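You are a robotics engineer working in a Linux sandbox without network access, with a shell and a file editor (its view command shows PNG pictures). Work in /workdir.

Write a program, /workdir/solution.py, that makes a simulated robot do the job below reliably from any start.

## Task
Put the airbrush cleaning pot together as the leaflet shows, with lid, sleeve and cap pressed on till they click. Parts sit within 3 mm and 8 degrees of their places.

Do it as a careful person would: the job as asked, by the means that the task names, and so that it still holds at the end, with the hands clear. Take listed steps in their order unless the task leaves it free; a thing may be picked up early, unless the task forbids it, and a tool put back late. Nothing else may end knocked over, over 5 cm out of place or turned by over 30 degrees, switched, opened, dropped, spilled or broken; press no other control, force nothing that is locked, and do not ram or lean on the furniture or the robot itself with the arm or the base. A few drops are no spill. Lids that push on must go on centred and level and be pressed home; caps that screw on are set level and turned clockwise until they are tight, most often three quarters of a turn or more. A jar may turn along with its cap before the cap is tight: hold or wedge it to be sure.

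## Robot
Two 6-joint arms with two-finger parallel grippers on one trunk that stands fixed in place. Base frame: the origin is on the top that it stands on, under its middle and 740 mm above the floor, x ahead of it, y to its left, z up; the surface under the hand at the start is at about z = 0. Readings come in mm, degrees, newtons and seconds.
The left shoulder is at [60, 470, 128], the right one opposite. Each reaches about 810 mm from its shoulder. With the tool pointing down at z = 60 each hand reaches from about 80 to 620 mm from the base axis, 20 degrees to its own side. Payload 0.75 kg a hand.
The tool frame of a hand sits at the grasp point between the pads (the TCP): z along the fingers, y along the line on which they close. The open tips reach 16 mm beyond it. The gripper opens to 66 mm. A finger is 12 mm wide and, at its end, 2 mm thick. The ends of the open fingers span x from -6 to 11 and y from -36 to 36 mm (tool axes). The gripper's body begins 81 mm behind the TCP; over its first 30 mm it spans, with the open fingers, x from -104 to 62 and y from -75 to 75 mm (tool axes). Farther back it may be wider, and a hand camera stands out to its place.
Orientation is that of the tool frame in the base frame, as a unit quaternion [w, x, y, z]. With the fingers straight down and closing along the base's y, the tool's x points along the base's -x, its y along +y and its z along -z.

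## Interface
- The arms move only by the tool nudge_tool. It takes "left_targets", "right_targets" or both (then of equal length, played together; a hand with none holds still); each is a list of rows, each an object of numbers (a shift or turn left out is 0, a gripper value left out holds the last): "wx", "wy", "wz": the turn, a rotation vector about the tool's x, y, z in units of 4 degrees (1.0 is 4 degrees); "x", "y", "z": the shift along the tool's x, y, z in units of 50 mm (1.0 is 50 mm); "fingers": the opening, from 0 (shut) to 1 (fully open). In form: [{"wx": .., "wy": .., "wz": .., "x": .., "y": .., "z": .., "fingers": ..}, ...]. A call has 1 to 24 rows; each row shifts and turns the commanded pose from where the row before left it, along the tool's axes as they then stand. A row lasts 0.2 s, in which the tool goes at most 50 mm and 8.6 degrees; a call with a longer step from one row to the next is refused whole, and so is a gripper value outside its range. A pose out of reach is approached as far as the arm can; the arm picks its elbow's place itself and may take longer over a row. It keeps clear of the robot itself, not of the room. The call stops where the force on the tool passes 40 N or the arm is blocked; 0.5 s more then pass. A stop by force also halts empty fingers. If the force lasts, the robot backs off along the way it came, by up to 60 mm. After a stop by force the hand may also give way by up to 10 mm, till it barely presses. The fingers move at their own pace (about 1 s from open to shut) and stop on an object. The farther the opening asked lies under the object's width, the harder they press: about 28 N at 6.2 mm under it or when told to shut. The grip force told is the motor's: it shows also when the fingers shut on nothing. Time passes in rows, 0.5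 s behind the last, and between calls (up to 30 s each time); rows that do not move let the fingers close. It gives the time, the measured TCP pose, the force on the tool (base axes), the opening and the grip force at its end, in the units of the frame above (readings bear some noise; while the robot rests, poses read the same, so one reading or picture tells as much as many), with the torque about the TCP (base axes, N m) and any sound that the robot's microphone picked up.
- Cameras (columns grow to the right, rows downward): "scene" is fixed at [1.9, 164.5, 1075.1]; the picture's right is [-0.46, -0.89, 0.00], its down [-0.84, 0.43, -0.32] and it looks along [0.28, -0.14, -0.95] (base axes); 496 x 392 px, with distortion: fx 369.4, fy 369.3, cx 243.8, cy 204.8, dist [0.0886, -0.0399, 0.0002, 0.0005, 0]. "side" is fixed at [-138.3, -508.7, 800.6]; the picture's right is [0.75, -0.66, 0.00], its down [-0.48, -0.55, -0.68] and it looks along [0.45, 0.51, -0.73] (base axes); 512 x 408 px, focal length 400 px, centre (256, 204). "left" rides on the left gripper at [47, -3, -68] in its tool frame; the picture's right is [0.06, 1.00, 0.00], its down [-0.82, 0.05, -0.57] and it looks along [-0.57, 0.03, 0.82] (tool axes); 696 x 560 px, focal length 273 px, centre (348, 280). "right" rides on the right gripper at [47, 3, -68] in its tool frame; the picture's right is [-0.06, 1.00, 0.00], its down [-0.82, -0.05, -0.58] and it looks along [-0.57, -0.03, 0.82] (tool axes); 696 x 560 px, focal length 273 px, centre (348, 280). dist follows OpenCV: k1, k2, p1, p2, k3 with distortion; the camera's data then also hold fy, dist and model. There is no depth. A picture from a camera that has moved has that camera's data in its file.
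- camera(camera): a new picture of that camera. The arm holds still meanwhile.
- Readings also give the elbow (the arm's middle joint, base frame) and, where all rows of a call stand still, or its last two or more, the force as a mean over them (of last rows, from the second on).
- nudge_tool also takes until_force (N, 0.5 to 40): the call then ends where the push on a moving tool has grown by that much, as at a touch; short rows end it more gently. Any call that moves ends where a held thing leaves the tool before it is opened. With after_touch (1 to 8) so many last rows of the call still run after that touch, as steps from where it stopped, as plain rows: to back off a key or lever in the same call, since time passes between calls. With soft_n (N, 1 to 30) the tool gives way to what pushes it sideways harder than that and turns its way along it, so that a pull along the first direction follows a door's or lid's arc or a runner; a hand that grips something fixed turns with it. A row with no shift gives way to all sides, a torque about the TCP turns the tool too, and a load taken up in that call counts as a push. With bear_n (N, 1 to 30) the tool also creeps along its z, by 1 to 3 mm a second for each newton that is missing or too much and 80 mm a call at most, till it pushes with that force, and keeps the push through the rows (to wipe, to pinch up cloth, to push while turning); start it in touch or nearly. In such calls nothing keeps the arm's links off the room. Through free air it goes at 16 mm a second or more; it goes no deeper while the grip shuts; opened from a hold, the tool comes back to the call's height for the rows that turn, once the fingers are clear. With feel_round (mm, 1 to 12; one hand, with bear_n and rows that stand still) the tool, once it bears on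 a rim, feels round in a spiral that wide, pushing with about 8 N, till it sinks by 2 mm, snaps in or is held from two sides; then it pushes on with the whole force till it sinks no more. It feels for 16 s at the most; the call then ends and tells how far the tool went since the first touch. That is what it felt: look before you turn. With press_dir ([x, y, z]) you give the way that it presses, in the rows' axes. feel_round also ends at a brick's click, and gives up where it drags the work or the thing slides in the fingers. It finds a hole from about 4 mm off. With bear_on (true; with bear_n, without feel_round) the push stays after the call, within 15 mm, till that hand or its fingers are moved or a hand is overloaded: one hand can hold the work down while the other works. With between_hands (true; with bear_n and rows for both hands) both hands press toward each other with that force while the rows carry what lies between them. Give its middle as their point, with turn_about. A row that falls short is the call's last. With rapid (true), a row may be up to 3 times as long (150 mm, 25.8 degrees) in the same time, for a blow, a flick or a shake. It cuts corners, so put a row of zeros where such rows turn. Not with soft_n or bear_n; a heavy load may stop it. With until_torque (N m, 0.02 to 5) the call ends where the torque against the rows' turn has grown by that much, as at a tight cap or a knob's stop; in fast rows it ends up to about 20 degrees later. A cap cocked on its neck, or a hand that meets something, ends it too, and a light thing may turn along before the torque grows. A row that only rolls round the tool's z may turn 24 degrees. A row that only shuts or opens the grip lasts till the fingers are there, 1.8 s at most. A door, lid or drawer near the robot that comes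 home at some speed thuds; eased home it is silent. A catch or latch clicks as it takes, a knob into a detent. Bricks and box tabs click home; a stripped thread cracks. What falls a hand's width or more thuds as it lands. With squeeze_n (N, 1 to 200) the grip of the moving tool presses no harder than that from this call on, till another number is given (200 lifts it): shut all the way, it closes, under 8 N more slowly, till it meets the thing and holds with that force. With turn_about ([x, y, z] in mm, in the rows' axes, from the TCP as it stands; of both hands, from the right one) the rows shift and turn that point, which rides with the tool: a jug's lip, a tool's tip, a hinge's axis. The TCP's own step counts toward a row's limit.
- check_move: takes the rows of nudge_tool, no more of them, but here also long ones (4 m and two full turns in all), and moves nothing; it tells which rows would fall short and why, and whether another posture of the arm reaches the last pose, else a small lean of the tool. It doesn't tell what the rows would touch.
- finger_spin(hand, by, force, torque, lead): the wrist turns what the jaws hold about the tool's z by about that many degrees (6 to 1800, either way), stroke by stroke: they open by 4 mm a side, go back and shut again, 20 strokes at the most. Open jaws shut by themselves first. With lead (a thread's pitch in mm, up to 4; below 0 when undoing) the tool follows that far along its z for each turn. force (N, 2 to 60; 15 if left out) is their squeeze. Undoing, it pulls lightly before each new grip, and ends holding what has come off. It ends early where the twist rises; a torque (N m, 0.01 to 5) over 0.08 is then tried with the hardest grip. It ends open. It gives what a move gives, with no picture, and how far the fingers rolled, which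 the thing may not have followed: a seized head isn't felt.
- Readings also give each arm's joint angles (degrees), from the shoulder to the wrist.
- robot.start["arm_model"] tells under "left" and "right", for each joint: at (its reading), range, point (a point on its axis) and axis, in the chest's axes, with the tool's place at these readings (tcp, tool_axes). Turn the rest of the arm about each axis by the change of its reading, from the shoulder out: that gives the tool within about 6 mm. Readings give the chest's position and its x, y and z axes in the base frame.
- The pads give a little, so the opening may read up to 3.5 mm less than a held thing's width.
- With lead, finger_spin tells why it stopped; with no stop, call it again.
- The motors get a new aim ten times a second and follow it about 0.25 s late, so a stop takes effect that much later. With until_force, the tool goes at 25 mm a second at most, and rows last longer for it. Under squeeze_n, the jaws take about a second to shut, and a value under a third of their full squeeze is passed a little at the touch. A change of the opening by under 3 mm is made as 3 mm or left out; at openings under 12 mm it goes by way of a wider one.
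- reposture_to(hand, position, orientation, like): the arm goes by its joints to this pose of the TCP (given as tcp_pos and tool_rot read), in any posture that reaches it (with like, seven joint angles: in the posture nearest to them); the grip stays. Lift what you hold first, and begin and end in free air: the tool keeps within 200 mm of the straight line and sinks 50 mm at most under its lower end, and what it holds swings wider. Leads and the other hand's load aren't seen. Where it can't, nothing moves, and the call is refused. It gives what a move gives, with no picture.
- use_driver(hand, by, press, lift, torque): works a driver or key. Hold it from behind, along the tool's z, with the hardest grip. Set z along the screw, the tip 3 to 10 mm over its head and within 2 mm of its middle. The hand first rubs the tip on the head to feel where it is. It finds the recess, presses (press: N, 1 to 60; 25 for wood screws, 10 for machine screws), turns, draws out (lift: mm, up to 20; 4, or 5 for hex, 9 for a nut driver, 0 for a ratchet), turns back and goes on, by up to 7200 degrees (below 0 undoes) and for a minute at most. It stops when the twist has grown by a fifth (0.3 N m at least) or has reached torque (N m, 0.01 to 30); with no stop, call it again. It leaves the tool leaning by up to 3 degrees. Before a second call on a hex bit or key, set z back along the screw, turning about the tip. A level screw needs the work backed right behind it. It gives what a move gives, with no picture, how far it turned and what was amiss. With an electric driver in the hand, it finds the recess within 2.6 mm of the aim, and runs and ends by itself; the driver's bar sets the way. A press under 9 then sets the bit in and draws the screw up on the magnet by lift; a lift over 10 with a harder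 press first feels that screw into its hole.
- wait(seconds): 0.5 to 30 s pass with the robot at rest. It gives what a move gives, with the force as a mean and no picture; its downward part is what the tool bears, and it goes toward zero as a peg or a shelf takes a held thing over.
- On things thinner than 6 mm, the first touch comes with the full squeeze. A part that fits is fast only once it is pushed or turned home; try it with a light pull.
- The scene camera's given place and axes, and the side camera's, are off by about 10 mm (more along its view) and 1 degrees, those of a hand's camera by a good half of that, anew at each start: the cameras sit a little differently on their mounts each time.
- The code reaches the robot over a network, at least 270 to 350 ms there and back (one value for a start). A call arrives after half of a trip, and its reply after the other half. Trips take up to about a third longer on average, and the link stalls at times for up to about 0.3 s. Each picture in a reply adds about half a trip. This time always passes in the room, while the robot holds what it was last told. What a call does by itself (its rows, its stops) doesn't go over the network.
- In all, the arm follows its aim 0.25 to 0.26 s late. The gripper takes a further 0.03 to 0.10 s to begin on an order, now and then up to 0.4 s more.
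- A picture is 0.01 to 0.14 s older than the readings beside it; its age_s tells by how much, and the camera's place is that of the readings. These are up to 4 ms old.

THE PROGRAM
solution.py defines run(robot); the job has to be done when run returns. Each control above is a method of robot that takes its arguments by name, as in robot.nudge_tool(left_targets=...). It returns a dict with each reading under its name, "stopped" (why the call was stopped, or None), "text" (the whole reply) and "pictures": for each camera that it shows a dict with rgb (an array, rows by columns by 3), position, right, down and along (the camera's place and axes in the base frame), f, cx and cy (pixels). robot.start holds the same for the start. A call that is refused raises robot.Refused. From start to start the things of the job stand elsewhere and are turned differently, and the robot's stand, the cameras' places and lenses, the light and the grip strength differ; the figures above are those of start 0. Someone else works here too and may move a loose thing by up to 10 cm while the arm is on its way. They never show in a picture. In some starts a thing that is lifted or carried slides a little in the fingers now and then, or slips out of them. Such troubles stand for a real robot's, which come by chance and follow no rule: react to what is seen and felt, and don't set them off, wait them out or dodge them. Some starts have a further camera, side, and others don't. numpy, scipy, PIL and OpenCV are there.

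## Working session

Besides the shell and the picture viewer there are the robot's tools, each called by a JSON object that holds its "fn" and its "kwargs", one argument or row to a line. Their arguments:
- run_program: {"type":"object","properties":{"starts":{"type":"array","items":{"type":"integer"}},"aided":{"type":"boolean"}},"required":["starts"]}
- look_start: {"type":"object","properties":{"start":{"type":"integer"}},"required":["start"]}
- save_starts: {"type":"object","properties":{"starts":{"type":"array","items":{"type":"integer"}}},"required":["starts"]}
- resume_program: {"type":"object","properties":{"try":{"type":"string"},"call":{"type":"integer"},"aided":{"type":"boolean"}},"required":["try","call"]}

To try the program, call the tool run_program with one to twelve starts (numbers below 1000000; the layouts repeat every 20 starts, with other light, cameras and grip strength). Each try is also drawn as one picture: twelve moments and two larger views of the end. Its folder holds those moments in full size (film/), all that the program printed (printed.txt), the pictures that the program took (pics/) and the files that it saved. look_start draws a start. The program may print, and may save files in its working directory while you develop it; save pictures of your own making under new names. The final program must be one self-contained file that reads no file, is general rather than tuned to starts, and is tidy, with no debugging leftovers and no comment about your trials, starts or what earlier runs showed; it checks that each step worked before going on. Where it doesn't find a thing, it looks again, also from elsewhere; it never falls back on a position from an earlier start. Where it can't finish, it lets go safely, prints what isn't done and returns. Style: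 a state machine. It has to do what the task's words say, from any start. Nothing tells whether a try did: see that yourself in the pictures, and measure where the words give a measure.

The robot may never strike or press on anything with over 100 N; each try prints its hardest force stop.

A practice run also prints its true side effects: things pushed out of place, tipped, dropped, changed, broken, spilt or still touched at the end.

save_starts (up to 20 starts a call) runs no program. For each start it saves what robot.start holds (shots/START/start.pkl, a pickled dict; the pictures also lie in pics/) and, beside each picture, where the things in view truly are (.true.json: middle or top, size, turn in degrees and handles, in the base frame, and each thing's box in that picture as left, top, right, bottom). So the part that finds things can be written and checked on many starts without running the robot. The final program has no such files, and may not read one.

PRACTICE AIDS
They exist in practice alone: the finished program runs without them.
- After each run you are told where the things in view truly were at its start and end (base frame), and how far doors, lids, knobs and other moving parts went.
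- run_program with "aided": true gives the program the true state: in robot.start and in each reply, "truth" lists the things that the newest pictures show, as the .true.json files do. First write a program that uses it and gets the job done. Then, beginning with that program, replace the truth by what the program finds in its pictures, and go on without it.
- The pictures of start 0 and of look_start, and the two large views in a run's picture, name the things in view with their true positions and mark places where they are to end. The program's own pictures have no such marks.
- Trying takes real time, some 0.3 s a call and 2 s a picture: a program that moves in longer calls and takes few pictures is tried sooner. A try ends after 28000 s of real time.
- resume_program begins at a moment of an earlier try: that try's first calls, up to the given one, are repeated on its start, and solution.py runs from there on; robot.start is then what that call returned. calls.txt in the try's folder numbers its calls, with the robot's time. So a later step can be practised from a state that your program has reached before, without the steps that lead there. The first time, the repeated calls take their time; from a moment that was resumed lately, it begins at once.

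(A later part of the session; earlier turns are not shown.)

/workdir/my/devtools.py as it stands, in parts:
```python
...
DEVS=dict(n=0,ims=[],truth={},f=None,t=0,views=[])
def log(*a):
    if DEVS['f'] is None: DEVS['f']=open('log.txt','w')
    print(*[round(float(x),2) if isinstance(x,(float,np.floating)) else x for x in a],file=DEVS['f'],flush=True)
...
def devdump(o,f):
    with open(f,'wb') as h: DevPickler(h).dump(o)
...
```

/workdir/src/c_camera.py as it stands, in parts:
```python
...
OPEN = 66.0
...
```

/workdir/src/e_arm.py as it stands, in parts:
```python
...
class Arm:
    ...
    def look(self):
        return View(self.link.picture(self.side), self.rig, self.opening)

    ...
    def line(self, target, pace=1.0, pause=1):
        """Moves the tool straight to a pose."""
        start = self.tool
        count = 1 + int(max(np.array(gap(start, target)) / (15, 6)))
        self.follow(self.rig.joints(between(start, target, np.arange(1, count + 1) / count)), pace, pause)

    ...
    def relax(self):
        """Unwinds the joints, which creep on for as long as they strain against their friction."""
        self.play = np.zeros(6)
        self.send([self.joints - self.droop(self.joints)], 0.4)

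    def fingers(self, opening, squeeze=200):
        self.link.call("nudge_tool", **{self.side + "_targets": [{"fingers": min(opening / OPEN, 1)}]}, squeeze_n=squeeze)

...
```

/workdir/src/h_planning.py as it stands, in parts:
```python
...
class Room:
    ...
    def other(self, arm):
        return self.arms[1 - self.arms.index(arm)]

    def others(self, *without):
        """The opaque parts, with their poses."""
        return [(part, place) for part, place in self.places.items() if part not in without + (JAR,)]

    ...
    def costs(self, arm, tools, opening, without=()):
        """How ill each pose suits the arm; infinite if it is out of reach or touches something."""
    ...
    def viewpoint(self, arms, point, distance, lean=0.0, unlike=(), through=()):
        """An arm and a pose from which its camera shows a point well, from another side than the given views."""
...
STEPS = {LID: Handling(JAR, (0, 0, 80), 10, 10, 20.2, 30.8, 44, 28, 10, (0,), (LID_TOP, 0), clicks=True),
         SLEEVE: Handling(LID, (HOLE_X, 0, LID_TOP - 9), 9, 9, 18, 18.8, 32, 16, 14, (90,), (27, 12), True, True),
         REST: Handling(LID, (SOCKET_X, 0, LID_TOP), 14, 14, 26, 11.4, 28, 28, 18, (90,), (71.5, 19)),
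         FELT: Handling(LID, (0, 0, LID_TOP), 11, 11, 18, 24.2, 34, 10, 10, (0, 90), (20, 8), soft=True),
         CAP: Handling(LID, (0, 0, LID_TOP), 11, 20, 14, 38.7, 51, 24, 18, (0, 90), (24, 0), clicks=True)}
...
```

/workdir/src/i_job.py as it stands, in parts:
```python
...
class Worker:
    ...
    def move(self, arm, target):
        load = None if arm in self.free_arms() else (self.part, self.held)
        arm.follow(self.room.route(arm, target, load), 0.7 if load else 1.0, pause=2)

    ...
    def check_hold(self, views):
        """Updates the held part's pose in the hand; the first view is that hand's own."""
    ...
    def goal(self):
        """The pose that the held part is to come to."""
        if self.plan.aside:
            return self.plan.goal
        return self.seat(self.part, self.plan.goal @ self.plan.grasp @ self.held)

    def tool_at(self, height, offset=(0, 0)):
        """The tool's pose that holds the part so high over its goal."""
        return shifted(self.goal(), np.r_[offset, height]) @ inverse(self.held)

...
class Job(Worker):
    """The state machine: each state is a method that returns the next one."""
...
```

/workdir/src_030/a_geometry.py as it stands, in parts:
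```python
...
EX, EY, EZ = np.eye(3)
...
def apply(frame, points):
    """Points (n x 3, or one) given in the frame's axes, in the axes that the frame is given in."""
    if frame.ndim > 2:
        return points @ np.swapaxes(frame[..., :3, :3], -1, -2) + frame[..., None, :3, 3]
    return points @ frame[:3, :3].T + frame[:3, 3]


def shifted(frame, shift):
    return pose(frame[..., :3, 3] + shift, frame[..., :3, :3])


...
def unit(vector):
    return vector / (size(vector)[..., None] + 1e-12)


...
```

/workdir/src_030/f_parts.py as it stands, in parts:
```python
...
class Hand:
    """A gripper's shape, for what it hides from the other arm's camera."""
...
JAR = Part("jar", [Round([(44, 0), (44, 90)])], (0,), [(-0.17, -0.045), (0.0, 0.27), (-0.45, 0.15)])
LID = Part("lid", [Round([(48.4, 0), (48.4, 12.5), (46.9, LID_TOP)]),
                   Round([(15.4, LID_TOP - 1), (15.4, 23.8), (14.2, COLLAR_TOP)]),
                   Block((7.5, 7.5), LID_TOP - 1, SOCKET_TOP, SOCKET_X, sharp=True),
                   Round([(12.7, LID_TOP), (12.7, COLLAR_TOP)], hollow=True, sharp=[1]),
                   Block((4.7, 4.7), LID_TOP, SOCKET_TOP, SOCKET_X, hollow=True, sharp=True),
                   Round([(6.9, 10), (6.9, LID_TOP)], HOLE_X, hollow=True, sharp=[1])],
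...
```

```bash
cd /workdir && cat my/y11.py my/y10.py my/devtools.py my/lv.py my/ed.py my/sm.py my/build.py; cat src/a_geometry.py
```

```text
exec(open('my/lv.py').read())
import re
rows=[];ims=[]
for r in sorted(glob.glob('runs/029_*')+glob.glob('runs/03*_*')):
    spot=None;side=None
    for f in sorted(glob.glob(r+'/v*.pkl'))[:14]:
        d=devload(f)
        if d['tag']=='spot' and d['part'] is JAR: spot=d
        if d['tag']=='held': held=d
        if d['tag']=='side': side=d
        if d['tag']=='jar': break
    else: continue
    v=d['views'][0]; e=v.camera[:3,3]-d['place'][:3,3]; a=unit(e*(1,1,0)); c=np.cross(EZ,a)
    top=lambda p:apply(p,EZ*90)
    m=top(d['place'])-top(spot['place'])
    L=open(r+'/log.txt').read(); p=re.search(r'peck.*end \[([^\]]*)\]',L).group(1).split()
    rows.append([m@a,m@c,m[2]])
    print(r[5:],spot['views'][0].rig.side[0],held['views'][0].rig.side[0],'toward eye %5.1f across %5.1f z %4.1f'%tuple(rows[-1]),'spot z %.1f'%spot['place'][2,3],'eye %3.0f %3.0f'%(size(e[:2]),e[2]-90),'peck',p[2])
    if len(ims)<8 and r[5:8]=='035': ims+=[overlay(spot['views'][0],JAR,spot['place'],spot['others'],450),overlay(v,JAR,d['place'],d['others'],450)]
print(np.mean(rows,0),np.std(rows,0)); save('g1',tile(ims,4))
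import glob,re,sys
for r in sorted(glob.glob('runs/02[79]_*')+glob.glob('runs/03*_*')):
    L=open(r+'/log.txt').read().splitlines(); st=None; o=''
    for l in L:
        if l.startswith('=='): st=l.split()[1:3]
        if st==['insert',sys.argv[1]]:
            if l.startswith('peck'): v=re.search(r'end \[([^\]]*)\]',l).group(1).split(); o+=' | %.1f'%float(v[2])
            if l.startswith(('pushed','lowered')): v=re.search(r'\[([^\]]*)\]',l).group(1).split(); o+=' %s%.1f'%(l[0],float(v[2]))
            if l.strip().startswith('push '): o+=' ^'
        if st==['check',sys.argv[1]] and ' sits ' in l and '=>' not in o: v=re.findall(r'\[([^\]]*)\]',l)[-1].split(); o+=' => z%.1f t%.1f'%(float(v[2]),(float(v[3])**2+float(v[4])**2)**.5)
    print(r[5:].replace('start',''),o)


# ---- development tools
import traceback, pickle, os, time, io, sys, glob
np.set_printoptions(precision=2, suppress=True, linewidth=200)
DEVS=dict(n=0,ims=[],truth={},f=None,t=0,views=[])
def log(*a):
    if DEVS['f'] is None: DEVS['f']=open('log.txt','w')
    print(*[round(float(x),2) if isinstance(x,(float,np.floating)) else x for x in a],file=DEVS['f'],flush=True)
def called(control,args,reply):
    DEVS['n']+=1; DEVS['t']=reply.get('time',DEVS['t'])
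    for t in reply.get('truth') or []: DEVS['truth'][t['name']]=t
    extra=[l for l in reply['text'].splitlines() if not l.startswith(('time','left_','right_','chest','stopped in','stops so far')) and 'joints allow a turn' not in l]
    if control!='camera' and (extra or reply['stopped']): log('      call',DEVS['n'],{k:v for k,v in args.items() if 'targets' not in k and k!='press_dir'},reply['stopped'],extra)
def deviation(T): return np.r_[T[:3,3],turn_of(T[:3,:3])]
def describe(a,T):
    q=a.rig.joints(T); return 'lean%3.0f bend%3.0f q4%5.0f q5%4.0f q6%5.0f |'%(np.degrees(np.arccos(min(1,-T[2,2]))),q[2]-11,q[3],q[4],q[5])
def truth(job):
    T=DEVS['truth']; j=np.array(T['glass jar']['centre']) if 'glass jar' in T else 0
    log('   TRUTH',*[f"{n.split()[-1]} {(np.array(T[n]['centre'])-j).tolist()} y{T[n]['yaw']} t{T[n]['tilt']};" for n in ('pot lid','rubber inlet sleeve','forked rest','felt filter','filter cap') if n in T and abs(np.array(T[n]['centre'])-j)[:2].max()<60],'jar',j)
def show(tag,part,place,views,others,*info,held=False,n=300):
    log('  ',len(DEVS['ims']),tag,part.name,*info)
    v=views[0]; P=v.tool@place if held else place
    px=v.pixels(apply(P,seen_outline(part,P,v,others)[0])); al=v.pixels(apply(P,part.skin))
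    lo=np.clip(al.min(0),0,540)-25; sc=n/max((np.minimum(al.max(0),[696,560])+25-lo).max(),50); A=np.c_[np.eye(2)*sc,-lo*sc]
    im=cv2.warpAffine((255*np.clip(v.rgb/255,0,1)**.6).astype(np.uint8),A,(n,n),flags=cv2.INTER_CUBIC)
    for p in (px-lo)*sc: cv2.circle(im,tuple(int(x) for x in np.round(p)),1,(0,255,0),-1)
    im=np.ascontiguousarray(im[::-1,::-1]); cv2.putText(im,f"{len(DEVS['ims'])} {tag}",(3,14),0,.5,(255,0,255),2)
    DEVS['ims'].append(im); cv2.imwrite('o%03d.jpg'%(len(DEVS['ims'])-1),im[...,::-1])
    devdump(dict(tag=tag,part=part,place=place,views=views,others=others,held=held),'v%03d.pkl'%(len(DEVS['ims'])-1))
def viewstate(o,d):
    vars(o).update(d); o.rgb=o.rgb.astype(np.float32); vars(o).setdefault('burnt',o.rgb.max(2)>250)
View.__setstate__=viewstate
class DevPickler(pickle.Pickler):
    def persistent_id(s,o):
        if isinstance(o,type) and globals().get(o.__name__) is o: return o.__name__
        if type(o) is Part: return o.name.upper()
        if o is DEVS.get('robot',s): return 'robot'
    def reducer_override(s,o):
        if isinstance(o,View): return (object.__new__,(View,),{k:(v.astype(np.float16) if k=='rgb' else v) for k,v in vars(o).items() if k!='tones'})
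        return NotImplemented
class DevUnpickler(pickle.Unpickler):
    def persistent_load(s,k): return DEVS.get('robot') if k=='robot' else globals()[k]
def devdump(o,f):
    with open(f,'wb') as h: DevPickler(h).dump(o)
def devload(f): return DevUnpickler(open(f,'rb')).load()
def checkpoint(job,state):
    log('==',state.__name__,job.part and job.part.name,'call',DEVS['n'],'t',DEVS['t'])
    r=job.link.reply; job.link.reply={k:v for k,v in r.items() if k not in ('pictures',)}
    devdump((job,state.__name__),'k%d.pkl'%DEVS['n']); job.link.reply=r
def resumed(robot):
    DEVS['robot']=robot
    for t in robot.start.get('truth') or []: DEVS['truth'][t['name']]=t
    if not RESUME or robot.start.get('time',1)==0:
        job=Job(robot); return job,job.survey
    job,name=devload('/workdir/runs/%s/k%d.pkl'%RESUME); DEVS['n']=RESUME[1]
    return job,getattr(job,name)
def run(robot):
    job,state=resumed(robot)
    job.work(state)
exec(open('/workdir/my/ld.py').read())
def loadrun(d):
    L=pickle.load(open(d+'/log.pkl','rb')); st=L['start']; rigs={}
    for r in L['rigs']:
        g=Rig(st,r['side']); g.finger_mount=r['finger_mount']; g.values=r['values']; rigs[r['side']]=g
    V=[]
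    for n,side,rgb,told,jit,op in L['views']:
        p=dict(st['pictures'][side]); p.update(rgb=rgb,position=told[:3,3],right=told[:3,0],down=told[:3,1],along=told[:3,2])
        v=View(p,rigs[side],op); v.jitter=jit; v.name=n; V.append(v)
    return L,rigs,V
def tile(ims,w):
    h=max(i.shape[0] for i in ims); ww=max(i.shape[1] for i in ims)
    ims=[np.pad(i,((0,h-i.shape[0]),(0,ww-i.shape[1]),(0,0))) for i in ims]
    ims+= [np.zeros_like(ims[0])]*((-len(ims))%w)
    return np.vstack([np.hstack(ims[i:i+w]) for i in range(0,len(ims),w)])
def save(n,im): cv2.imwrite('/workdir/pics/'+n+'.png',np.ascontiguousarray(im[...,::-1]))
def rect(v,F,half,z=0,sc=8,gam=.55,grid=10):
    n=int(2*half*sc); g=(np.arange(n)+.5)/sc-half
    P=np.stack([*np.meshgrid(g,-g),np.full((n,n),z)],-1)
    im=sample(v.rgb,v.pixels(apply(F,P.reshape(-1,3))).reshape(n,n,2))
    im=(255*np.clip(im/255.,0,1)**gam).astype(np.uint8)
    for a in np.arange(-(half//grid)*grid,half,grid):
        for b in np.arange(-(half//grid)*grid,half,grid):
            cv2.drawMarker(im,(int((a+half)*sc),int((half-b)*sc)),(0,255,0) if a or b else (255,0,0),cv2.MARKER_CROSS,5)
    return im
def crop(v,c,half,n=420,gam=.8):
    cam=v.camera; d=unit(c-cam[:3,3]); x=unit(np.cross(d,EZ)); y=np.cross(x,d)
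    return rect(v,pose(c,np.c_[x,y,-d]),half,0,n/2/half,gam,1000)
NAMES={'glass jar':JAR,'pot lid':LID,'rubber inlet sleeve':SLEEVE,'forked rest':REST,'felt filter':FELT,'filter cap':CAP}
def log(*a): print(*a)
def overlay(v,part,place,others=(),n=330,held=False):
    if held: place=v.tool@place
    pts=seen_outline(part,place,v,others)[0]; px=v.pixels(apply(place,pts)); al=v.pixels(apply(place,part.skin))
    lo=np.maximum(al.min(0),0)-14; sc=n/(np.minimum(al.max(0),[696,560])+14-lo).max(); A=np.c_[np.eye(2)*sc,-lo*sc]
    im=cv2.warpAffine((255*np.clip(v.rgb/255,0,1)**.6).astype(np.uint8),A,(n,n),flags=cv2.INTER_CUBIC)
    for p in (px-lo)*sc: cv2.circle(im,tuple(np.round(p).astype(int)),1,(0,255,0),-1)
    return im[::-1,::-1]
H='src/h_planning.py'; J='src/i_job.py'; A='src/e_arm.py'; G='src/g_finding.py'; F='src/f_parts.py'; C='src/c_camera.py'; D='src/d_calibration.py'
def sub(f,a,b):
    s=open(f).read(); assert s.count(a)==1,(f,s.count(a),a); open(f,'w').write(s.replace(a,b))
def span(f,a,b,new):
    s=open(f).read(); assert s.count(a)==1,(f,a); i=s.index(a); j=s.index(b,i+1) if b else len(s); open(f,'w').write(s[:i]+new+s[j:])
"""sm.py RUNNO : one line for each try"""
import sys,glob,re
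for r in sorted(glob.glob('/workdir/runs/%s_*'%sys.argv[1]),key=lambda r:int(r.split('start')[1])):
    L=open(r+'/log.txt').read().replace('np.float64','').splitlines()
    c=lambda s:''.join('%s%d '%(p[0],n) for p in ('lid','sleeve','rest','felt','cap') if (n:=sum(l.startswith('== %s %s'%(s,p)) for l in L))>(0 if s=='press' and p in('rest','felt') else 1))
    T=[l for l in L if 'TRUTH' in l]; z=[float(x) for x in re.findall(r', (-?[\d.]+)\] y',T[-1])] if T else []
    print(r.split('/')[-1],'OK ' if len(z)==5 and max(abs(a-b) for a,b in zip(z,(49,54,85,59,61)))<=1 else 'BAD %s'%z,'ins',c('insert'),'| pick',c('pick'),'| press',c('press'),'| check',c('check') if False else '', 'JAM'*any('JAM' in l for l in L))
    for l in L:
        if l.startswith('TROUBLE') or l.startswith('      call') and not l.endswith("None ['heard: snap']"): print('     ',l.strip()[:200])
"""build.py [final] | [TRY CALL] : concatenates src into solution.py"""
import sys,glob,re,os
os.chdir('/workdir')
s=''.join(open(f).read() for f in sorted(glob.glob('src/*.py')))
if sys.argv[1:2]==['final']:
    s=''.join(l for l in s.splitlines(True) if not l.rstrip().endswith('# DEV'))
else:
    r=(sys.argv[1],int(sys.argv[2])) if len(sys.argv)>2 else None
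    k=s.index('def run(robot)')
    s=s+open('my/devtools.py').read()+'RESUME=%r\n'%(r,)
    if os.path.exists('my/patch.py'): s+=open('my/patch.py').read()
open('solution.py','w').write(s); compile(s,'solution.py','exec')
"""Puts the airbrush cleaning pot together: lid, inlet sleeve, rest, felt filter, cap.

Lengths are in mm and angles in degrees.  A pose is a 4 x 4 matrix in the base frame.
"""
import itertools
from dataclasses import dataclass
from functools import cached_property

import cv2
import numpy as np
from scipy.spatial.transform import Rotation

SIDES = ("left", "right")
EX, EY, EZ = np.eye(3)


# ---------------------------------------------------------------------------- geometry

def turn(vector):
    """Rotation matrix (or matrices) of a rotation vector."""
    return Rotation.from_rotvec(np.radians(vector)).as_matrix()


def turn_of(matrix):
    """Rotation vector (or vectors) of a rotation matrix."""
    return np.degrees(Rotation.from_matrix(matrix).as_rotvec())


def about(axis, angle):
    """Rotation matrix (or matrices) about axis number 0, 1 or 2."""
    angle = np.radians(angle)
    i, j = (axis + 1) % 3, (axis + 2) % 3
    matrix = np.zeros(np.shape(angle) + (3, 3))
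    matrix[..., axis, axis] = 1
    matrix[..., i, i] = matrix[..., j, j] = np.cos(angle)
    matrix[..., j, i] = np.sin(angle)
    matrix[..., i, j] = -np.sin(angle)
    return matrix


def pose(position=(0, 0, 0), axes=np.eye(3)):
    shape = np.broadcast_shapes(np.shape(position)[:-1], np.shape(axes)[:-2])
    matrix = np.zeros(shape + (4, 4))
    matrix[..., :3, :3], matrix[..., :3, 3], matrix[..., 3, 3] = axes, position, 1
    return matrix


def inverse(frame):
    axes = np.swapaxes(frame[..., :3, :3], -1, -2)
    return pose(-(axes @ frame[..., :3, 3:])[..., 0], axes)


def apply(frame, points):
    """Points (n x 3, or one) given in the frame's axes, in the axes that the frame is given in."""
    if frame.ndim > 2:
        return points @ np.swapaxes(frame[..., :3, :3], -1, -2) + frame[..., None, :3, 3]
    return points @ frame[:3, :3].T + frame[:3, 3]


def shifted(frame, shift):
    return pose(frame[..., :3, 3] + shift, frame[..., :3, :3])


def between(first, second, share):
    """The pose that lies the given share of the way from one pose to another."""
    step = turn_of(first[:3, :3].T @ second[:3, :3])
    share = np.asarray(share, float)[..., None]
    return pose(first[:3, 3] + share * (second[:3, 3] - first[:3, 3]), first[:3, :3] @ turn(share * step))


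def gap(first, second):
    """Distance and angle from one pose to another."""
    return size(second[:3, 3] - first[:3, 3]), size(turn_of(first[:3, :3].T @ second[:3, :3]))


def size(vector):
    return np.linalg.norm(vector, axis=-1)


def unit(vector):
    return vector / (size(vector)[..., None] + 1e-12)


def heading(vector):
    return np.degrees(np.arctan2(vector[..., 1], vector[..., 0]))


def wrapped(angle):
    return (angle + 180) % 360 - 180


def angle_between(first, second):
    return np.degrees(np.arccos(np.clip(np.sum(unit(first) * unit(second), -1), -1, 1)))


def hand_axes(azimuth, lean=0.0):
    """Tool axes with the fingers down and the camera facing the azimuth; leaning lowers the camera."""
    return about(2, azimuth) @ about(1, 180 - np.asarray(lean, float))
```

```bash
cd /workdir && ls runs/035_start44 | head -100 | tr '\n' ' '; ls runs/035_start44/pics | tail -20 | tr '\n' ' '; python my/y10.py lid; df -h /workdir | tail -1
```

```text
calls.txt film film.png k0.pkl k123.pkl k162.pkl k193.pkl k252.pkl k306.pkl k360.pkl k37.pkl k404.pkl k43.pkl k459.pkl k509.pkl k51.pkl k535.pkl k54.pkl k564.pkl k57.pkl k600.pkl k631.pkl k680.pkl k685.pkl k688.pkl k723.pkl k726.pkl k729.pkl k756.pkl k759.pkl k762.pkl k792.pkl k795.pkl k798.pkl k830.pkl k833.pkl k862.pkl k865.pkl k896.pkl k899.pkl k93.pkl log.txt o000.jpg o001.jpg o002.jpg o003.jpg o004.jpg o005.jpg o006.jpg o007.jpg o008.jpg o009.jpg o010.jpg o011.jpg o012.jpg o013.jpg o014.jpg o015.jpg o016.jpg o017.jpg o018.jpg o019.jpg o020.jpg o021.jpg o022.jpg o023.jpg o024.jpg o025.jpg o026.jpg o027.jpg o028.jpg o029.jpg o030.jpg o031.jpg o032.jpg o033.jpg o034.jpg o035.jpg o036.jpg o037.jpg o038.jpg o039.jpg o040.jpg o041.jpg o042.jpg o043.jpg o044.jpg o045.jpg o046.jpg o047.jpg o048.jpg o049.jpg o050.jpg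 o051.jpg o052.jpg o053.jpg o054.jpg o055.jpg o056.jpg o057.jpg 784_right.json 784_right.png 815_right.json 815_right.png 818_right.json 818_right.png 852_right.json 852_right.png 855_right.json 855_right.png 888_right.json 888_right.png 891_right.json 891_right.png 921_right.json 921_right.png 924_right.json 924_right.png 956_right.json 956_right.png 027_1  | 9.5 ^ ^ p3.1 l1.5 => z1.2 t0.2
027_10  | 2.7 => z1.3 t0.4
027_11 
027_12  | 1.2 => z0.7 t0.3
027_13  | 0.7 => z0.9 t0.3
027_14  | 0.7 => z0.8 t0.1
027_4  | -0.2 => z-0.4 t0.3
027_5  | 1.6 => z1.3 t0.3
027_6  | 5.6 ^ p1.1 l1.2 => z0.7 t0.2
027_7  | 1.0 => z1.2 t0.1
027_8  | 0.2 => z-0.4 t0.5
027_9  | 1.0 => z0.8 t0.3
029_11  | 6.8 ^ p3.9 l0.2 => z-0.0 t0.4
029_15  | 8.8 ^ ^ ^ ^ p9.2 | 19.6 | 7.1 ^ ^ ^ ^ p6.2 | 7.2 ^ ^ ^ ^ p6.8 | 7.0 ^ ^ ^ ^ p7.6 | 8.8 ^ p6.9 l6.1 ^ ^ ^ ^ p5.5 => z-2.2 t0.3
029_16  | 7.8 ^ ^ ^ ^ p7.6 | 0.2 => z-2.4 t0.1
029_17  | 2.6 => z1.2 t0.4
029_18  | 5.0 ^ p2.0 l1.4 => z0.9 t0.5
029_19  | 8.8 ^ ^ ^ p6.9 l4.3 ^ ^ ^ ^ p4.3 => z4.6 t6.3
029_4  | 1.2 => z-0.2 t0.3
030_20  | 1.1 => z-0.0 t0.1
030_21  | 1.5 => z0.8 t0.4
030_22  | 0.2 => z-0.1 t0.8
030_23  | 12.4 | 7.9 ^ ^ p5.6 l2.7 => z3.4 t6.2
030_24  | 2.7 => z0.7 t0.3
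030_25  | 0.5 => z1.1 t0.2
030_26  | 10.5 | 0.3 => z-1.7 t0.2
030_27  | 4.0 ^ p2.0 l1.7 => z1.4 t0.1
030_28  | 6.4 ^ ^ p6.2 | 6.8 ^ p2.2 l0.2 => z0.3 t0.1
030_29  | 2.4 => z1.0 t0.3
030_30  | 9.7 ^ p6.8 l5.1 ^ ^ p1.7 l1.2 => z0.7 t0.6
030_31  | 7.2 ^ ^ ^ p4.7 l4.6 ^ ^ ^ ^ p4.6 => z4.8 t6.2
031_31  | 8.3 ^ ^ ^ ^ p5.8 l5.8 ^ ^ ^ ^ p4.9 => z4.6 t7.3
031_32  | 0.3 => z0.5 t0.4
031_33  | 0.8 => z1.1 t0.2
031_34  | 1.9 => z1.4 t0.3
031_35  | 3.9 ^ p1.5 l2.1 => z0.5 t0.2
031_36  | -0.4 => z-0.5 t0.1
031_37  | 7.3 ^ p2.5 l0.2 => z-0.1 t0.3
031_38  | 10.2 | 1.9 => z0.8 t0.4
031_39  | 8.0 ^ ^ p5.8 l0.4 => z0.3 t0.1
031_40  | 3.8 ^ ^ p1.3 l1.2 => z1.0 t0.1
031_41 
031_42  | 0.3 => z-0.1 t0.5
035_31  | 8.3 ^ ^ p8.1 | 0.2 => z0.2 t0.4
035_37  | 9.6 ^ ^ p8.0 l4.3 ^ p0.7 l0.6 => z0.4 t0.2
035_41  | 1.8 => z1.1 t0.4
035_43 
035_44  | 4.2 ^ ^ p3.9 | 7.4 ^ ^ p9.4 | 2.5 | 0.2 | 6.0 ^ ^ p7.6 | 6.5 ^ ^ p9.6 | 6.8 ^ ^ p7.2 | 8.3 ^ ^ p10.4 | 5.8 ^ ^ p7.5 | 8.9 ^ ^ p4.8 l4.4 ^ p2.3 l0.1 | 15.4 | 19.7 | 14.8 | 14.6 | 6.2 ^ ^ p5.3 => z1.4 t4.7
035_45  | 5.2 ^ p3.1 l1.1 => z1.4 t0.4
035_46  | 0.8 => z0.8 t0.5
035_47  | 8.7 ^ ^ p8.3 | 5.1 ^ ^ p4.5 | 8.0 ^ ^ p7.9 | 7.3 ^ ^ p6.8 | 7.1 ^ ^ p7.0 | 6.6 ^ ^ p9.7 | 9.8 ^ p6.2 l6.2 ^ ^ p6.9 | 5.0 ^ ^ p6.0 | 5.6 ^ ^ p6.1 | 5.1 ^ ^ p8.3 | 4.6 ^ p5.6 | 3.9 ^ ^ p6.8 | 5.5 ^ p2.9 l4.7 ^ p2.8 l3.0 ^ ^ p2.6 => z0.1 t6.9
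035_48  | 7.2 ^ ^ p4.3 l4.4 ^ ^ p2.5 l-0.1 => z0.6 t0.4
035_49  | 7.6 ^ ^ p6.0 l4.2 ^ p0.7 l0.3 => z0.3 t0.3
035_50  | 7.7 ^ ^ p1.3 l1.3 => z1.0 t0.3
035_51  | 8.8 ^ ^ p7.0 l3.2 ^ p0.6 l-0.1 => z0.3 t0.6
/dev/vda        252G   13G   69G  16% /
```

```bash
cd /workdir && grep -v "^      sight" runs/035_start44/log.txt | cut -c1-220 | head -120
```

```text
== survey None call 0 t 0
     sight jar [252.57  -6.57  11.81] 0 0 0.82 0.39
     sight lid [215.71 156.12  11.88] 16 0 0.94 0.98
     sight lid [215.7  156.14  11.85] -158 0 0.76 0.92
     sight lid [215.71 156.13  11.85] 38 0 0.74 0.97
     sight lid [215.71 156.12  11.85] -140 0 0.73 0.96
     sight sleeve [ 172.15 -147.04   21.01] 66 90 0.98 1.0
     sight sleeve [ 172.13 -147.03   21.01] 66 90 0.98 1.0
     sight sleeve [ 180.54 -120.03   20.68] -100 90 0.52 0.94
     sight sleeve [ 172.19 -147.05   21.01] 66 90 0.98 1.0
     sight rest [235.07 300.06  17.69] -163 90 0.87 0.87
     sight rest [235.81 290.17  17.74] -172 90 0.51 0.58
     sight felt [ 305.95 -164.     11.98] 0 0 0.91 0.8
     sight felt [ 311.93 -170.3    23.96] 131 90 0.66 0.72
     sight felt [ 298.83 -155.19   23.97] -49 90 0.66 0.72
     sight felt [ 313.06 -169.07   23.99] 146 90 0.62 0.72
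     sight cap [ 350.42 -105.68   11.69] 0 0 0.96 0.9
     sight cap [ 332.47 -106.04   30.97] 1 90 0.6 0.83
     sight cap [ 354.99 -107.38   30.88] 160 90 0.52 0.65
== find None call 37 t 73.9
== approach lid call 37 t 73.9
     sight jar [252.58  -6.42  11.74] 0 0 1.0 0.5
   0 spot jar 0.9 0.17 0.17
plan lid left 1.96 False lean 10 bend108 q4   14 q5  50 q6  -71 | lean 10 bend 59 q4   -5 q5  74 q6   45 |
     sight lid [215.74 156.15  11.66] 16 0 0.94 0.98
   1 spot lid 0.95 0.22 0.11
== pick lid call 43 t 105.7
grip [-1.16 -0.06  0.01] 30.4 25.8 [-1.8  3.9  2.8]
   2 held lid [np.float64(0.96)] [-0.35  0.13  0.33 -0.07 -0.08 -0.09] 30.4 25.5
== carry lid call 51 t 116.9
   3 held lid [np.float64(0.78), np.float64(0.94), np.float64(0.78), np.float64(0.51)] [ 0.53  0.    0.05 -0.45 -2.69 -2.95] 30.0 25.1
== aim lid call 54 t 127.9
watch lean 50 bend110 q4   48 q5  46 q6  -72 | 228.25
== insert lid call 57 t 137.2
   4 held lid [np.float64(0.95)] [ 0.54  0.01  0.08 -0.45 -2.69 -2.97] 30.0 24.9
   5 side lid 0.99 [-0.35  0.36  0.33  0.   -0.03 -0.1 ]
   6 jar jar 0.93 [ 0.04  0.66  0.8   0.02 -0.06 -0.  ]
peck (0, 0) 28 [-0.59 -0.77 10.51] [-0.5  -0.16  8.82] [-0.04 -0.61  7.91] end [-0.31  0.56  4.2  -0.07 -0.32  0.21] [ 3.2 -6.2  7.5]
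     push 6 [ 4.  -9.3  9.6] [ 0.06 -0.02  0.1  -0.11 -0.1  -0.01] 0
     push 10 [-1.4  4.4  6.8] [ 0.06 -0.05  0.14 -0.11 -0.12 -0.17] 0
pushed [-0.77  0.59  3.91 -0.15 -0.22  0.45] [ 0.2 -1.6  0.8]
   7 held lid [np.float64(0.9)] [ 2.32 -0.96  0.26 -3.07 -8.23 -4.42] 30.0 24.5
== insert lid call 93 t 177.2
   8 held lid [np.float64(0.88)] [ 2.32 -0.97  0.25 -3.16 -8.23 -4.33] 30.0 24.8
   9 side lid 0.96 [-0.42 -0.06  0.51  0.01 -0.09 -0.08]
   10 jar jar 0.9 [-0.01  0.24  0.74 -0.02 -0.15 -0.  ]
peck (-0.5, 0) 23 [-0.79 -0.   10.63] [-0.89 -0.2   9.23] [-0.38  0.09  8.92] end [ 0.36 -0.46  7.44  0.14 -0.15 -0.23] [ 2.1 -3.9  8.3]
     push 6 [-4.2 11.3 -4.1] [ 0.02  0.06 -0.07 -0.01  0.49  0.03] 0
     push 10 [-1.   4.5  3.9] [ 0.02  0.08 -0.08 -0.01  0.47  0.03] 0
pushed [-0.38 -0.51  9.36 -0.08  0.12 -0.26] [-3.6 11.2 -5.8]
== insert lid call 123 t 211.7
   11 held lid [np.float64(0.88)] [ 2.83 -1.25  0.33 -3.78 -9.76 -4.82] 30.0 24.1
   12 side lid 0.98 [-0.44  0.21  0.71 -0.01 -0.22 -0.04]
   13 jar jar 0.86 [-0.94  1.27  0.58 -0.02 -0.08 -0.  ]
peck (-0.5, 0.5) 34 [-0.47  0.31 10.55] [-0.27  0.31 10.35] [-0.17  0.22  9.85] end [-0.68 -0.13  2.45  0.09 -0.24  0.26] [-2.2 10.2  2.2]
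   14 held lid [np.float64(0.88)] [  4.82  -1.85   0.82  -5.28 -15.96  -5.25] 30.0 24.9
== insert lid call 162 t 254.7
   15 held lid [np.float64(0.87)] [  4.81  -1.85   0.81  -5.26 -15.96  -5.27] 30.0 24.8
   16 side lid 0.96 [-0.78  0.42  0.95 -0.07 -0.17  0.1 ]
   17 jar jar 0.89 [-0.11 -0.56  0.64 -0.02 -0.07 -0.  ]
peck (-0.5, 0) 26 [-0.54 -0.64 13.16] [-0.59 -0.27 10.29] [-0.69 -0.27 10.19] end [-0.14 -0.21  0.2   0.03 -0.19  0.07] [  5.7 -14.   12.5]
   18 held lid [np.float64(0.89)] [  5.89  -2.48   1.38  -7.28 -20.    -5.32] 30.0 24.8
== insert lid call 193 t 288.0
   19 held lid [np.float64(0.87)] [  5.77  -2.44   1.34  -7.19 -19.59  -5.18] 30.0 25.1
   20 side lid 0.98 [-0.73  0.37  0.37 -0.04 -0.17  0.04]
   21 jar jar 0.87 [-0.52  0.25  0.24 -0.03 -0.11 -0.  ]
peck (0, 0.5) 52 [-0.33  0.56 10.97] [-0.55  0.28 10.36] [-0.27 -0.89  9.13] end [-0.51 -1.45  6.02  0.08 -0.44  0.56] [ 1.7  9.1 10.3]
     push 6 [-5.4 17.4 -0.1] [ 0.15  0.05 -0.31 -0.16  0.49  0.61] 0
     push 10 [ 4.4 -6.3 12.1] [ 0.23 -0.1   0.09 -0.39 -0.22  0.65] 0
pushed [-1.79  0.36  7.61 -0.48 -0.56 -0.14] [-2.9 11.2 -2.4]
== insert lid call 252 t 353.7
   22 held lid [np.float64(0.89)] [  5.78  -2.38   1.33  -7.11 -19.68  -5.06] 30.0 24.5
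   23 side lid 0.98 [-0.63  0.29  0.43  0.04 -0.17 -0.  ]
   24 jar jar 0.88 [ 0.05  0.15  0.48 -0.04  0.03 -0.  ]
peck (-1, 0) 47 [ 0.7   0.12 10.79] [ 0.06 -0.97  9.44] [-0.76 -1.38  8.32] end [ 0.92 -2.65  6.54  0.13 -0.57  0.63] [ 7.5 -8.  16.5]
     push 6 [-3.9 19.9 -0.2] [ 0.11 -0.18  0.06 -0.03  0.31  0.39] 0
     push 10 [-3.2 18.2  1.5] [ 0.25 -0.11  0.01 -0.21  0.09  0.4 ] 0
pushed [-1.18 -1.1   9.55 -0.3  -0.44  0.14] [-4.4 18.4 -4.4]
== insert lid call 306 t 414.6
   25 held lid [np.float64(0.88)] [  5.76  -2.32   1.29  -6.96 -19.65  -4.99] 30.0 24.6
   26 side lid 0.97 [-0.48  0.45  0.53 -0.   -0.17  0.02]
   27 jar jar 0.89 [-0.09 -0.05  0.2  -0.03  0.02 -0.  ]
peck (-0.5, -0.5) 47 [-0.01 -1.38 10.61] [-0.02 -1.18 10.21] [-0.5   0.21 10.05] end [-0.67 -0.38  6.76 -0.02  0.    0.07] [-1.3 21.6  7.5]
     push 6 [-2.   7.9  4.1] [ 0.09  0.16 -0.29 -0.13  0.28  0.46] 0
     push 10 [ 1.8 -1.7  9.4] [ 0.14  0.13 -0.26 -0.25  0.23  0.4 ] 0
pushed [-1.24 -0.18  7.18 -0.62 -0.02 -0.3 ] [0.  6.5 0.7]
== insert lid call 360 t 474.4
   28 held lid [np.float64(0.91)] [  5.75  -2.27   1.3   -6.81 -19.64  -5.01] 30.0 24.3
   29 side lid 0.99 [-0.55  0.3   0.54 -0.07 -0.15 -0.04]
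   30 jar jar 0.87 [ 0.31 -0.16  0.19 -0.02  0.04 -0.  ]
peck (0.5, 0) 37 [ 0.99 -0.5  10.63] [ 0.96  0.43 10.36] [ 0.86  0.43 10.36] end [-0.12  0.37  8.27 -0.1  -0.34  0.24] [ 3.4  2.2 11.5]
     push 6 [-4.5 15.9  1.4] [ 0.08  0.03 -0.1  -0.12  0.1   0.4 ] 0
     push 10 [-0.8  6.7  7.9] [ 0.1   0.12 -0.28 -0.11  0.19  0.43] 0
pushed [-1.4   1.96 10.37 -0.4  -0.23 -0.57] [-4.9 18.8 -4.6]
== insert lid call 404 t 523.6
   31 held lid [np.float64(0.89)] [  5.73  -2.25   1.26  -6.73 -19.62  -4.96] 30.0 24.5
   32 side lid 0.96 [-0.47  0.41  0.44  0.   -0.17 -0.02]
   33 jar jar 0.88 [-0.37  0.38 -0.05 -0.03 -0.01 -0.  ]
peck (-1, 0.5) 48 [-0.59  0.45 10.72] [-1.05  0.11 10.22] [-1.13 -0.91  8.89] end [ 0.86 -2.47  5.77  0.1  -0.62  0.35] [ 7.9 -7.2 15.5]
     push 6 [0.2 5.7 5.5] [ 0.14 -0.07  0.09 -0.2  -0.13  0.27] 0
     push 10 [ 1.1 -0.5 10.9] [ 0.17 -0.05  0.14 -0.16 -0.3   0.28] 0
pushed [-0.2  -0.67  7.46 -0.09 -0.61 -0.05] [-2.  13.3 -0.3]
== insert lid call 459 t 584.3
   34 held lid [np.float64(0.87)] [  5.72  -2.21   1.25  -6.64 -19.58  -4.91] 30.0 25.0
   35 side lid 0.99 [-0.56  0.48  0.52 -0.01 -0.18  0.02]
   36 jar jar 0.91 [-0.06 -0.33  0.14 -0.01  0.   -0.  ]
peck (0, -0.5) 29 [ 1.35 -1.58 10.82] [ 0.48 -1.85 10.1 ] [ 0.01 -1.68 10.1 ] end [ 1.72 -0.74  8.9   0.3  -0.66  0.63] [ 4.8 -1.3 11.9]
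     push 6 [ 4.  -7.5 12. ] [ 0.08 -0.11  0.37 -0.17 -0.48  0.32] 0
     push 10 [-4.  20.7  3.5] [ 0.25 -0.31  1.13 -0.53 -0.67  0.23] 0
pushed [ 0.4  -0.37  4.83 -0.49 -0.83  0.25] [  5.9 -14.9   9.6]
lowered [ 0.01 -0.22  4.39 -0.26 -1.11  0.5 ] [-2.6 14.3  0.9]
     push 6 [  6.  -12.8  13.1] [ 0.12 -0.46  1.13 -0.15 -0.98  0.14] 0
pushed [-0.17  0.28  2.33 -0.35 -1.75  0.21] [  5.7 -13.9  10.2]
lowered [ 0.06  0.92  0.09 -0.23 -2.09  0.22] [  4.8 -12.6  12.1]
   37 held lid [np.float64(0.86)] [  6.33  -2.37   1.49  -7.12 -21.6   -4.98] 30.0 24.6
== insert lid call 509 t 639.8
   38 held lid [np.float64(0.87)] [  6.34  -2.37   1.49  -7.07 -21.6   -5.02] 30.0 24.7
   39 side lid 0.98 [-0.61  0.33  0.71 -0.05 -0.14 -0.09]
   40 jar jar 0.9 [ 0.25  0.83 -0.21 -0.02 -0.05 -0.  ]
peck (0, 0) 22 [-1.    0.08 14.29] [-0.46 -0.1  19.07] end [ 0.61 -0.72 15.41  0.07 -0.63  0.61] [-1.4 21.8  4.8]
```

```bash
cd /workdir && python my/y11.py 2>&1 | tail -45
```

```text
029_start11 l l toward eye  -1.7 across  -0.1 z  1.3 spot z 12.1 eye 200 115 peck 6.8
029_start15 r r toward eye  -3.1 across   0.4 z  1.1 spot z 11.9 eye 289 197 peck 8.77
029_start16 r l toward eye  -1.7 across  -0.6 z  1.8 spot z 12.0 eye 214 116 peck 7.82
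029_start17 l l toward eye   0.1 across  -0.5 z  0.0 spot z 12.1 eye 169  97 peck 2.61
029_start18 r l toward eye  -0.1 across  -0.2 z -0.0 spot z 12.1 eye 164  94 peck 5.03
029_start19 r r toward eye  -2.2 across   0.4 z  0.9 spot z 11.5 eye 245 241 peck 8.84
029_start4 r l toward eye  -1.3 across  -0.3 z  1.6 spot z 11.7 eye 209 116 peck 1.24
030_start20 r l toward eye  -1.4 across   0.3 z  1.6 spot z 11.7 eye 212 121 peck 1.13
030_start21 l l toward eye  -0.5 across  -0.1 z  0.3 spot z 11.7 eye 197 117 peck 1.48
030_start22 l l toward eye  -1.6 across  -0.5 z  1.5 spot z 11.8 eye 211 120 peck 0.21
030_start23 l l toward eye  -1.4 across  -0.1 z  0.9 spot z 12.1 eye 201 117 peck 12.43
030_start24 r l toward eye  -1.0 across  -0.7 z  0.6 spot z 11.7 eye 210 123 peck 2.74
030_start25 r r toward eye  -1.0 across   0.7 z  0.4 spot z 11.7 eye 200 123 peck 0.53
030_start26 r l toward eye  -1.6 across   0.2 z  1.7 spot z 12.2 eye 212 116 peck 10.47
030_start27 r l toward eye  29.3 across  79.0 z -0.0 spot z 11.9 eye 169 101 peck 3.99
030_start28 l l toward eye  -0.1 across  -0.1 z  0.4 spot z 11.7 eye 199 122 peck 6.42
030_start29 r l toward eye  -1.0 across  -0.3 z  0.1 spot z 11.9 eye 176  97 peck 2.41
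030_start30 r r toward eye  -2.2 across   0.8 z  0.2 spot z 11.5 eye 184 102 peck 9.67
030_start31 l l toward eye  -1.3 across  -0.4 z  0.0 spot z 11.9 eye 164  93 peck 7.18
031_start31 l l toward eye  -2.2 across  -0.5 z  0.7 spot z 11.8 eye 194 118 peck 8.33
031_start32 r l toward eye  -1.2 across  -0.1 z  0.8 spot z 11.5 eye 194 157 peck 0.35
031_start33 r r toward eye  -0.6 across   0.0 z  0.0 spot z 11.8 eye 191 128 peck 0.81
031_start34 r r toward eye   0.2 across   0.6 z -0.1 spot z 11.6 eye 166  92 peck 1.87
031_start35 r l toward eye  -0.8 across  -1.0 z  0.8 spot z 11.9 eye 153 119 peck 3.85
031_start36 r l toward eye  -1.3 across  -0.2 z  1.5 spot z 11.7 eye 214 117 peck -0.36
031_start37 r l toward eye  -1.0 across  -0.3 z  1.1 spot z 12.4 eye 165 123 peck 7.3
031_start38 r l toward eye   0.1 across  -0.3 z -0.0 spot z 11.7 eye 164 100 peck 10.25
031_start39 r r toward eye  -2.7 across   0.4 z  0.8 spot z 12.0 eye 255 241 peck 8.03
031_start40 r l toward eye  -0.2 across   0.4 z  0.2 spot z 11.9 eye 198 123 peck 3.81
031_start42 l l toward eye  -1.9 across  -0.7 z  1.1 spot z 12.1 eye 200 116 peck 0.29
035_start31 l l toward eye  -1.3 across  -0.7 z  0.2 spot z 12.0 eye 192 120 peck 8.26
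035_start37 r l toward eye  -1.4 across  -0.8 z  1.2 spot z 11.7 eye 166 124 peck 9.6
035_start41 l l toward eye   1.1 across  -0.1 z  0.1 spot z 12.0 eye 196 129 peck 1.8
035_start44 r l toward eye  -0.6 across  -0.0 z  0.8 spot z 11.7 eye 196 117 peck 4.2
035_start45 r r toward eye  -0.8 across   0.3 z -0.0 spot z 11.8 eye 173 103 peck 5.18
035_start46 l l toward eye   0.7 across  -0.5 z -0.1 spot z 12.0 eye 201 126 peck 0.75
035_start47 r l toward eye  -5.7 across  -1.2 z  1.1 spot z 11.9 eye 213 117 peck 8.71
035_start48 l l toward eye  -1.2 across  -0.5 z  0.8 spot z 11.8 eye 204 121 peck 7.17
035_start49 r l toward eye  -0.1 across  -0.3 z  0.7 spot z 11.8 eye 178  90 peck 7.58
035_start50 l l toward eye  -0.1 across  -0.3 z  0.0 spot z 11.6 eye 163  93 peck 7.7
035_start51 l l toward eye  -1.5 across  -0.7 z  0.9 spot z 12.0 eye 203 118 peck 8.8
[-0.39  1.74  0.66] [ 4.83 12.22  0.57]
```

```bash
cd /workdir && cp -r src src_035 && cat > my/patch.py <<'EOF'
def _aim(self):
    step, arm, room = STEPS[self.part], self.plan.arm, self.room
    rec=dict(A=[],B=[],jar=room.places[JAR].copy())
    def tr(): 
        T=DEVS['truth']; return {n:T[n] for n in ('glass jar','pot lid') if n in T}
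    over=self.tool_at(36)
    for way in (1,-1):
        try:
            t=shifted(over, unit(over[:3,1]*(1,1,0))*way*95)
            if not np.isfinite(room.costs(arm,t[None],arm.opening)[0]): continue
            self.move(arm,t); arm.relax(); v=arm.look(); self.check_hold([v]); rec['A'].append((v,self.held.copy(),tr()))
        except Trouble as e: log('T',e)
    self.move(arm,self.tool_at(36))
    arm.line(self.tool_at(step.clear + 10), 0.3, pause=2); arm.relax()
    mouth = apply(self.goal(), EZ * (step.entry + 4)); seen=[]
    for k in range(3):
        try:
            watcher, tool = room.viewpoint([room.other(arm)], mouth, 190, 25, unlike=seen or [arm], through=(LID, JAR))
            watcher.fingers(OPEN); self.move(watcher, tool)
            own=arm.look(); t=tr(); side=watcher.look(); side.screens=[(Hand(arm.opening), own.tool)]
            self.check_hold([own]); seen.append(side); rec['B'].append((own,side,self.held.copy(),t,tr()))
        except Trouble as e: log('T',e)
    rec['others']=room.others()
    devdump(rec,'exp.pkl')
    return None
Job.aim=_aim; _aim.__name__='aim'
EOF
python my/build.py && echo ok
```

```text
ok
```

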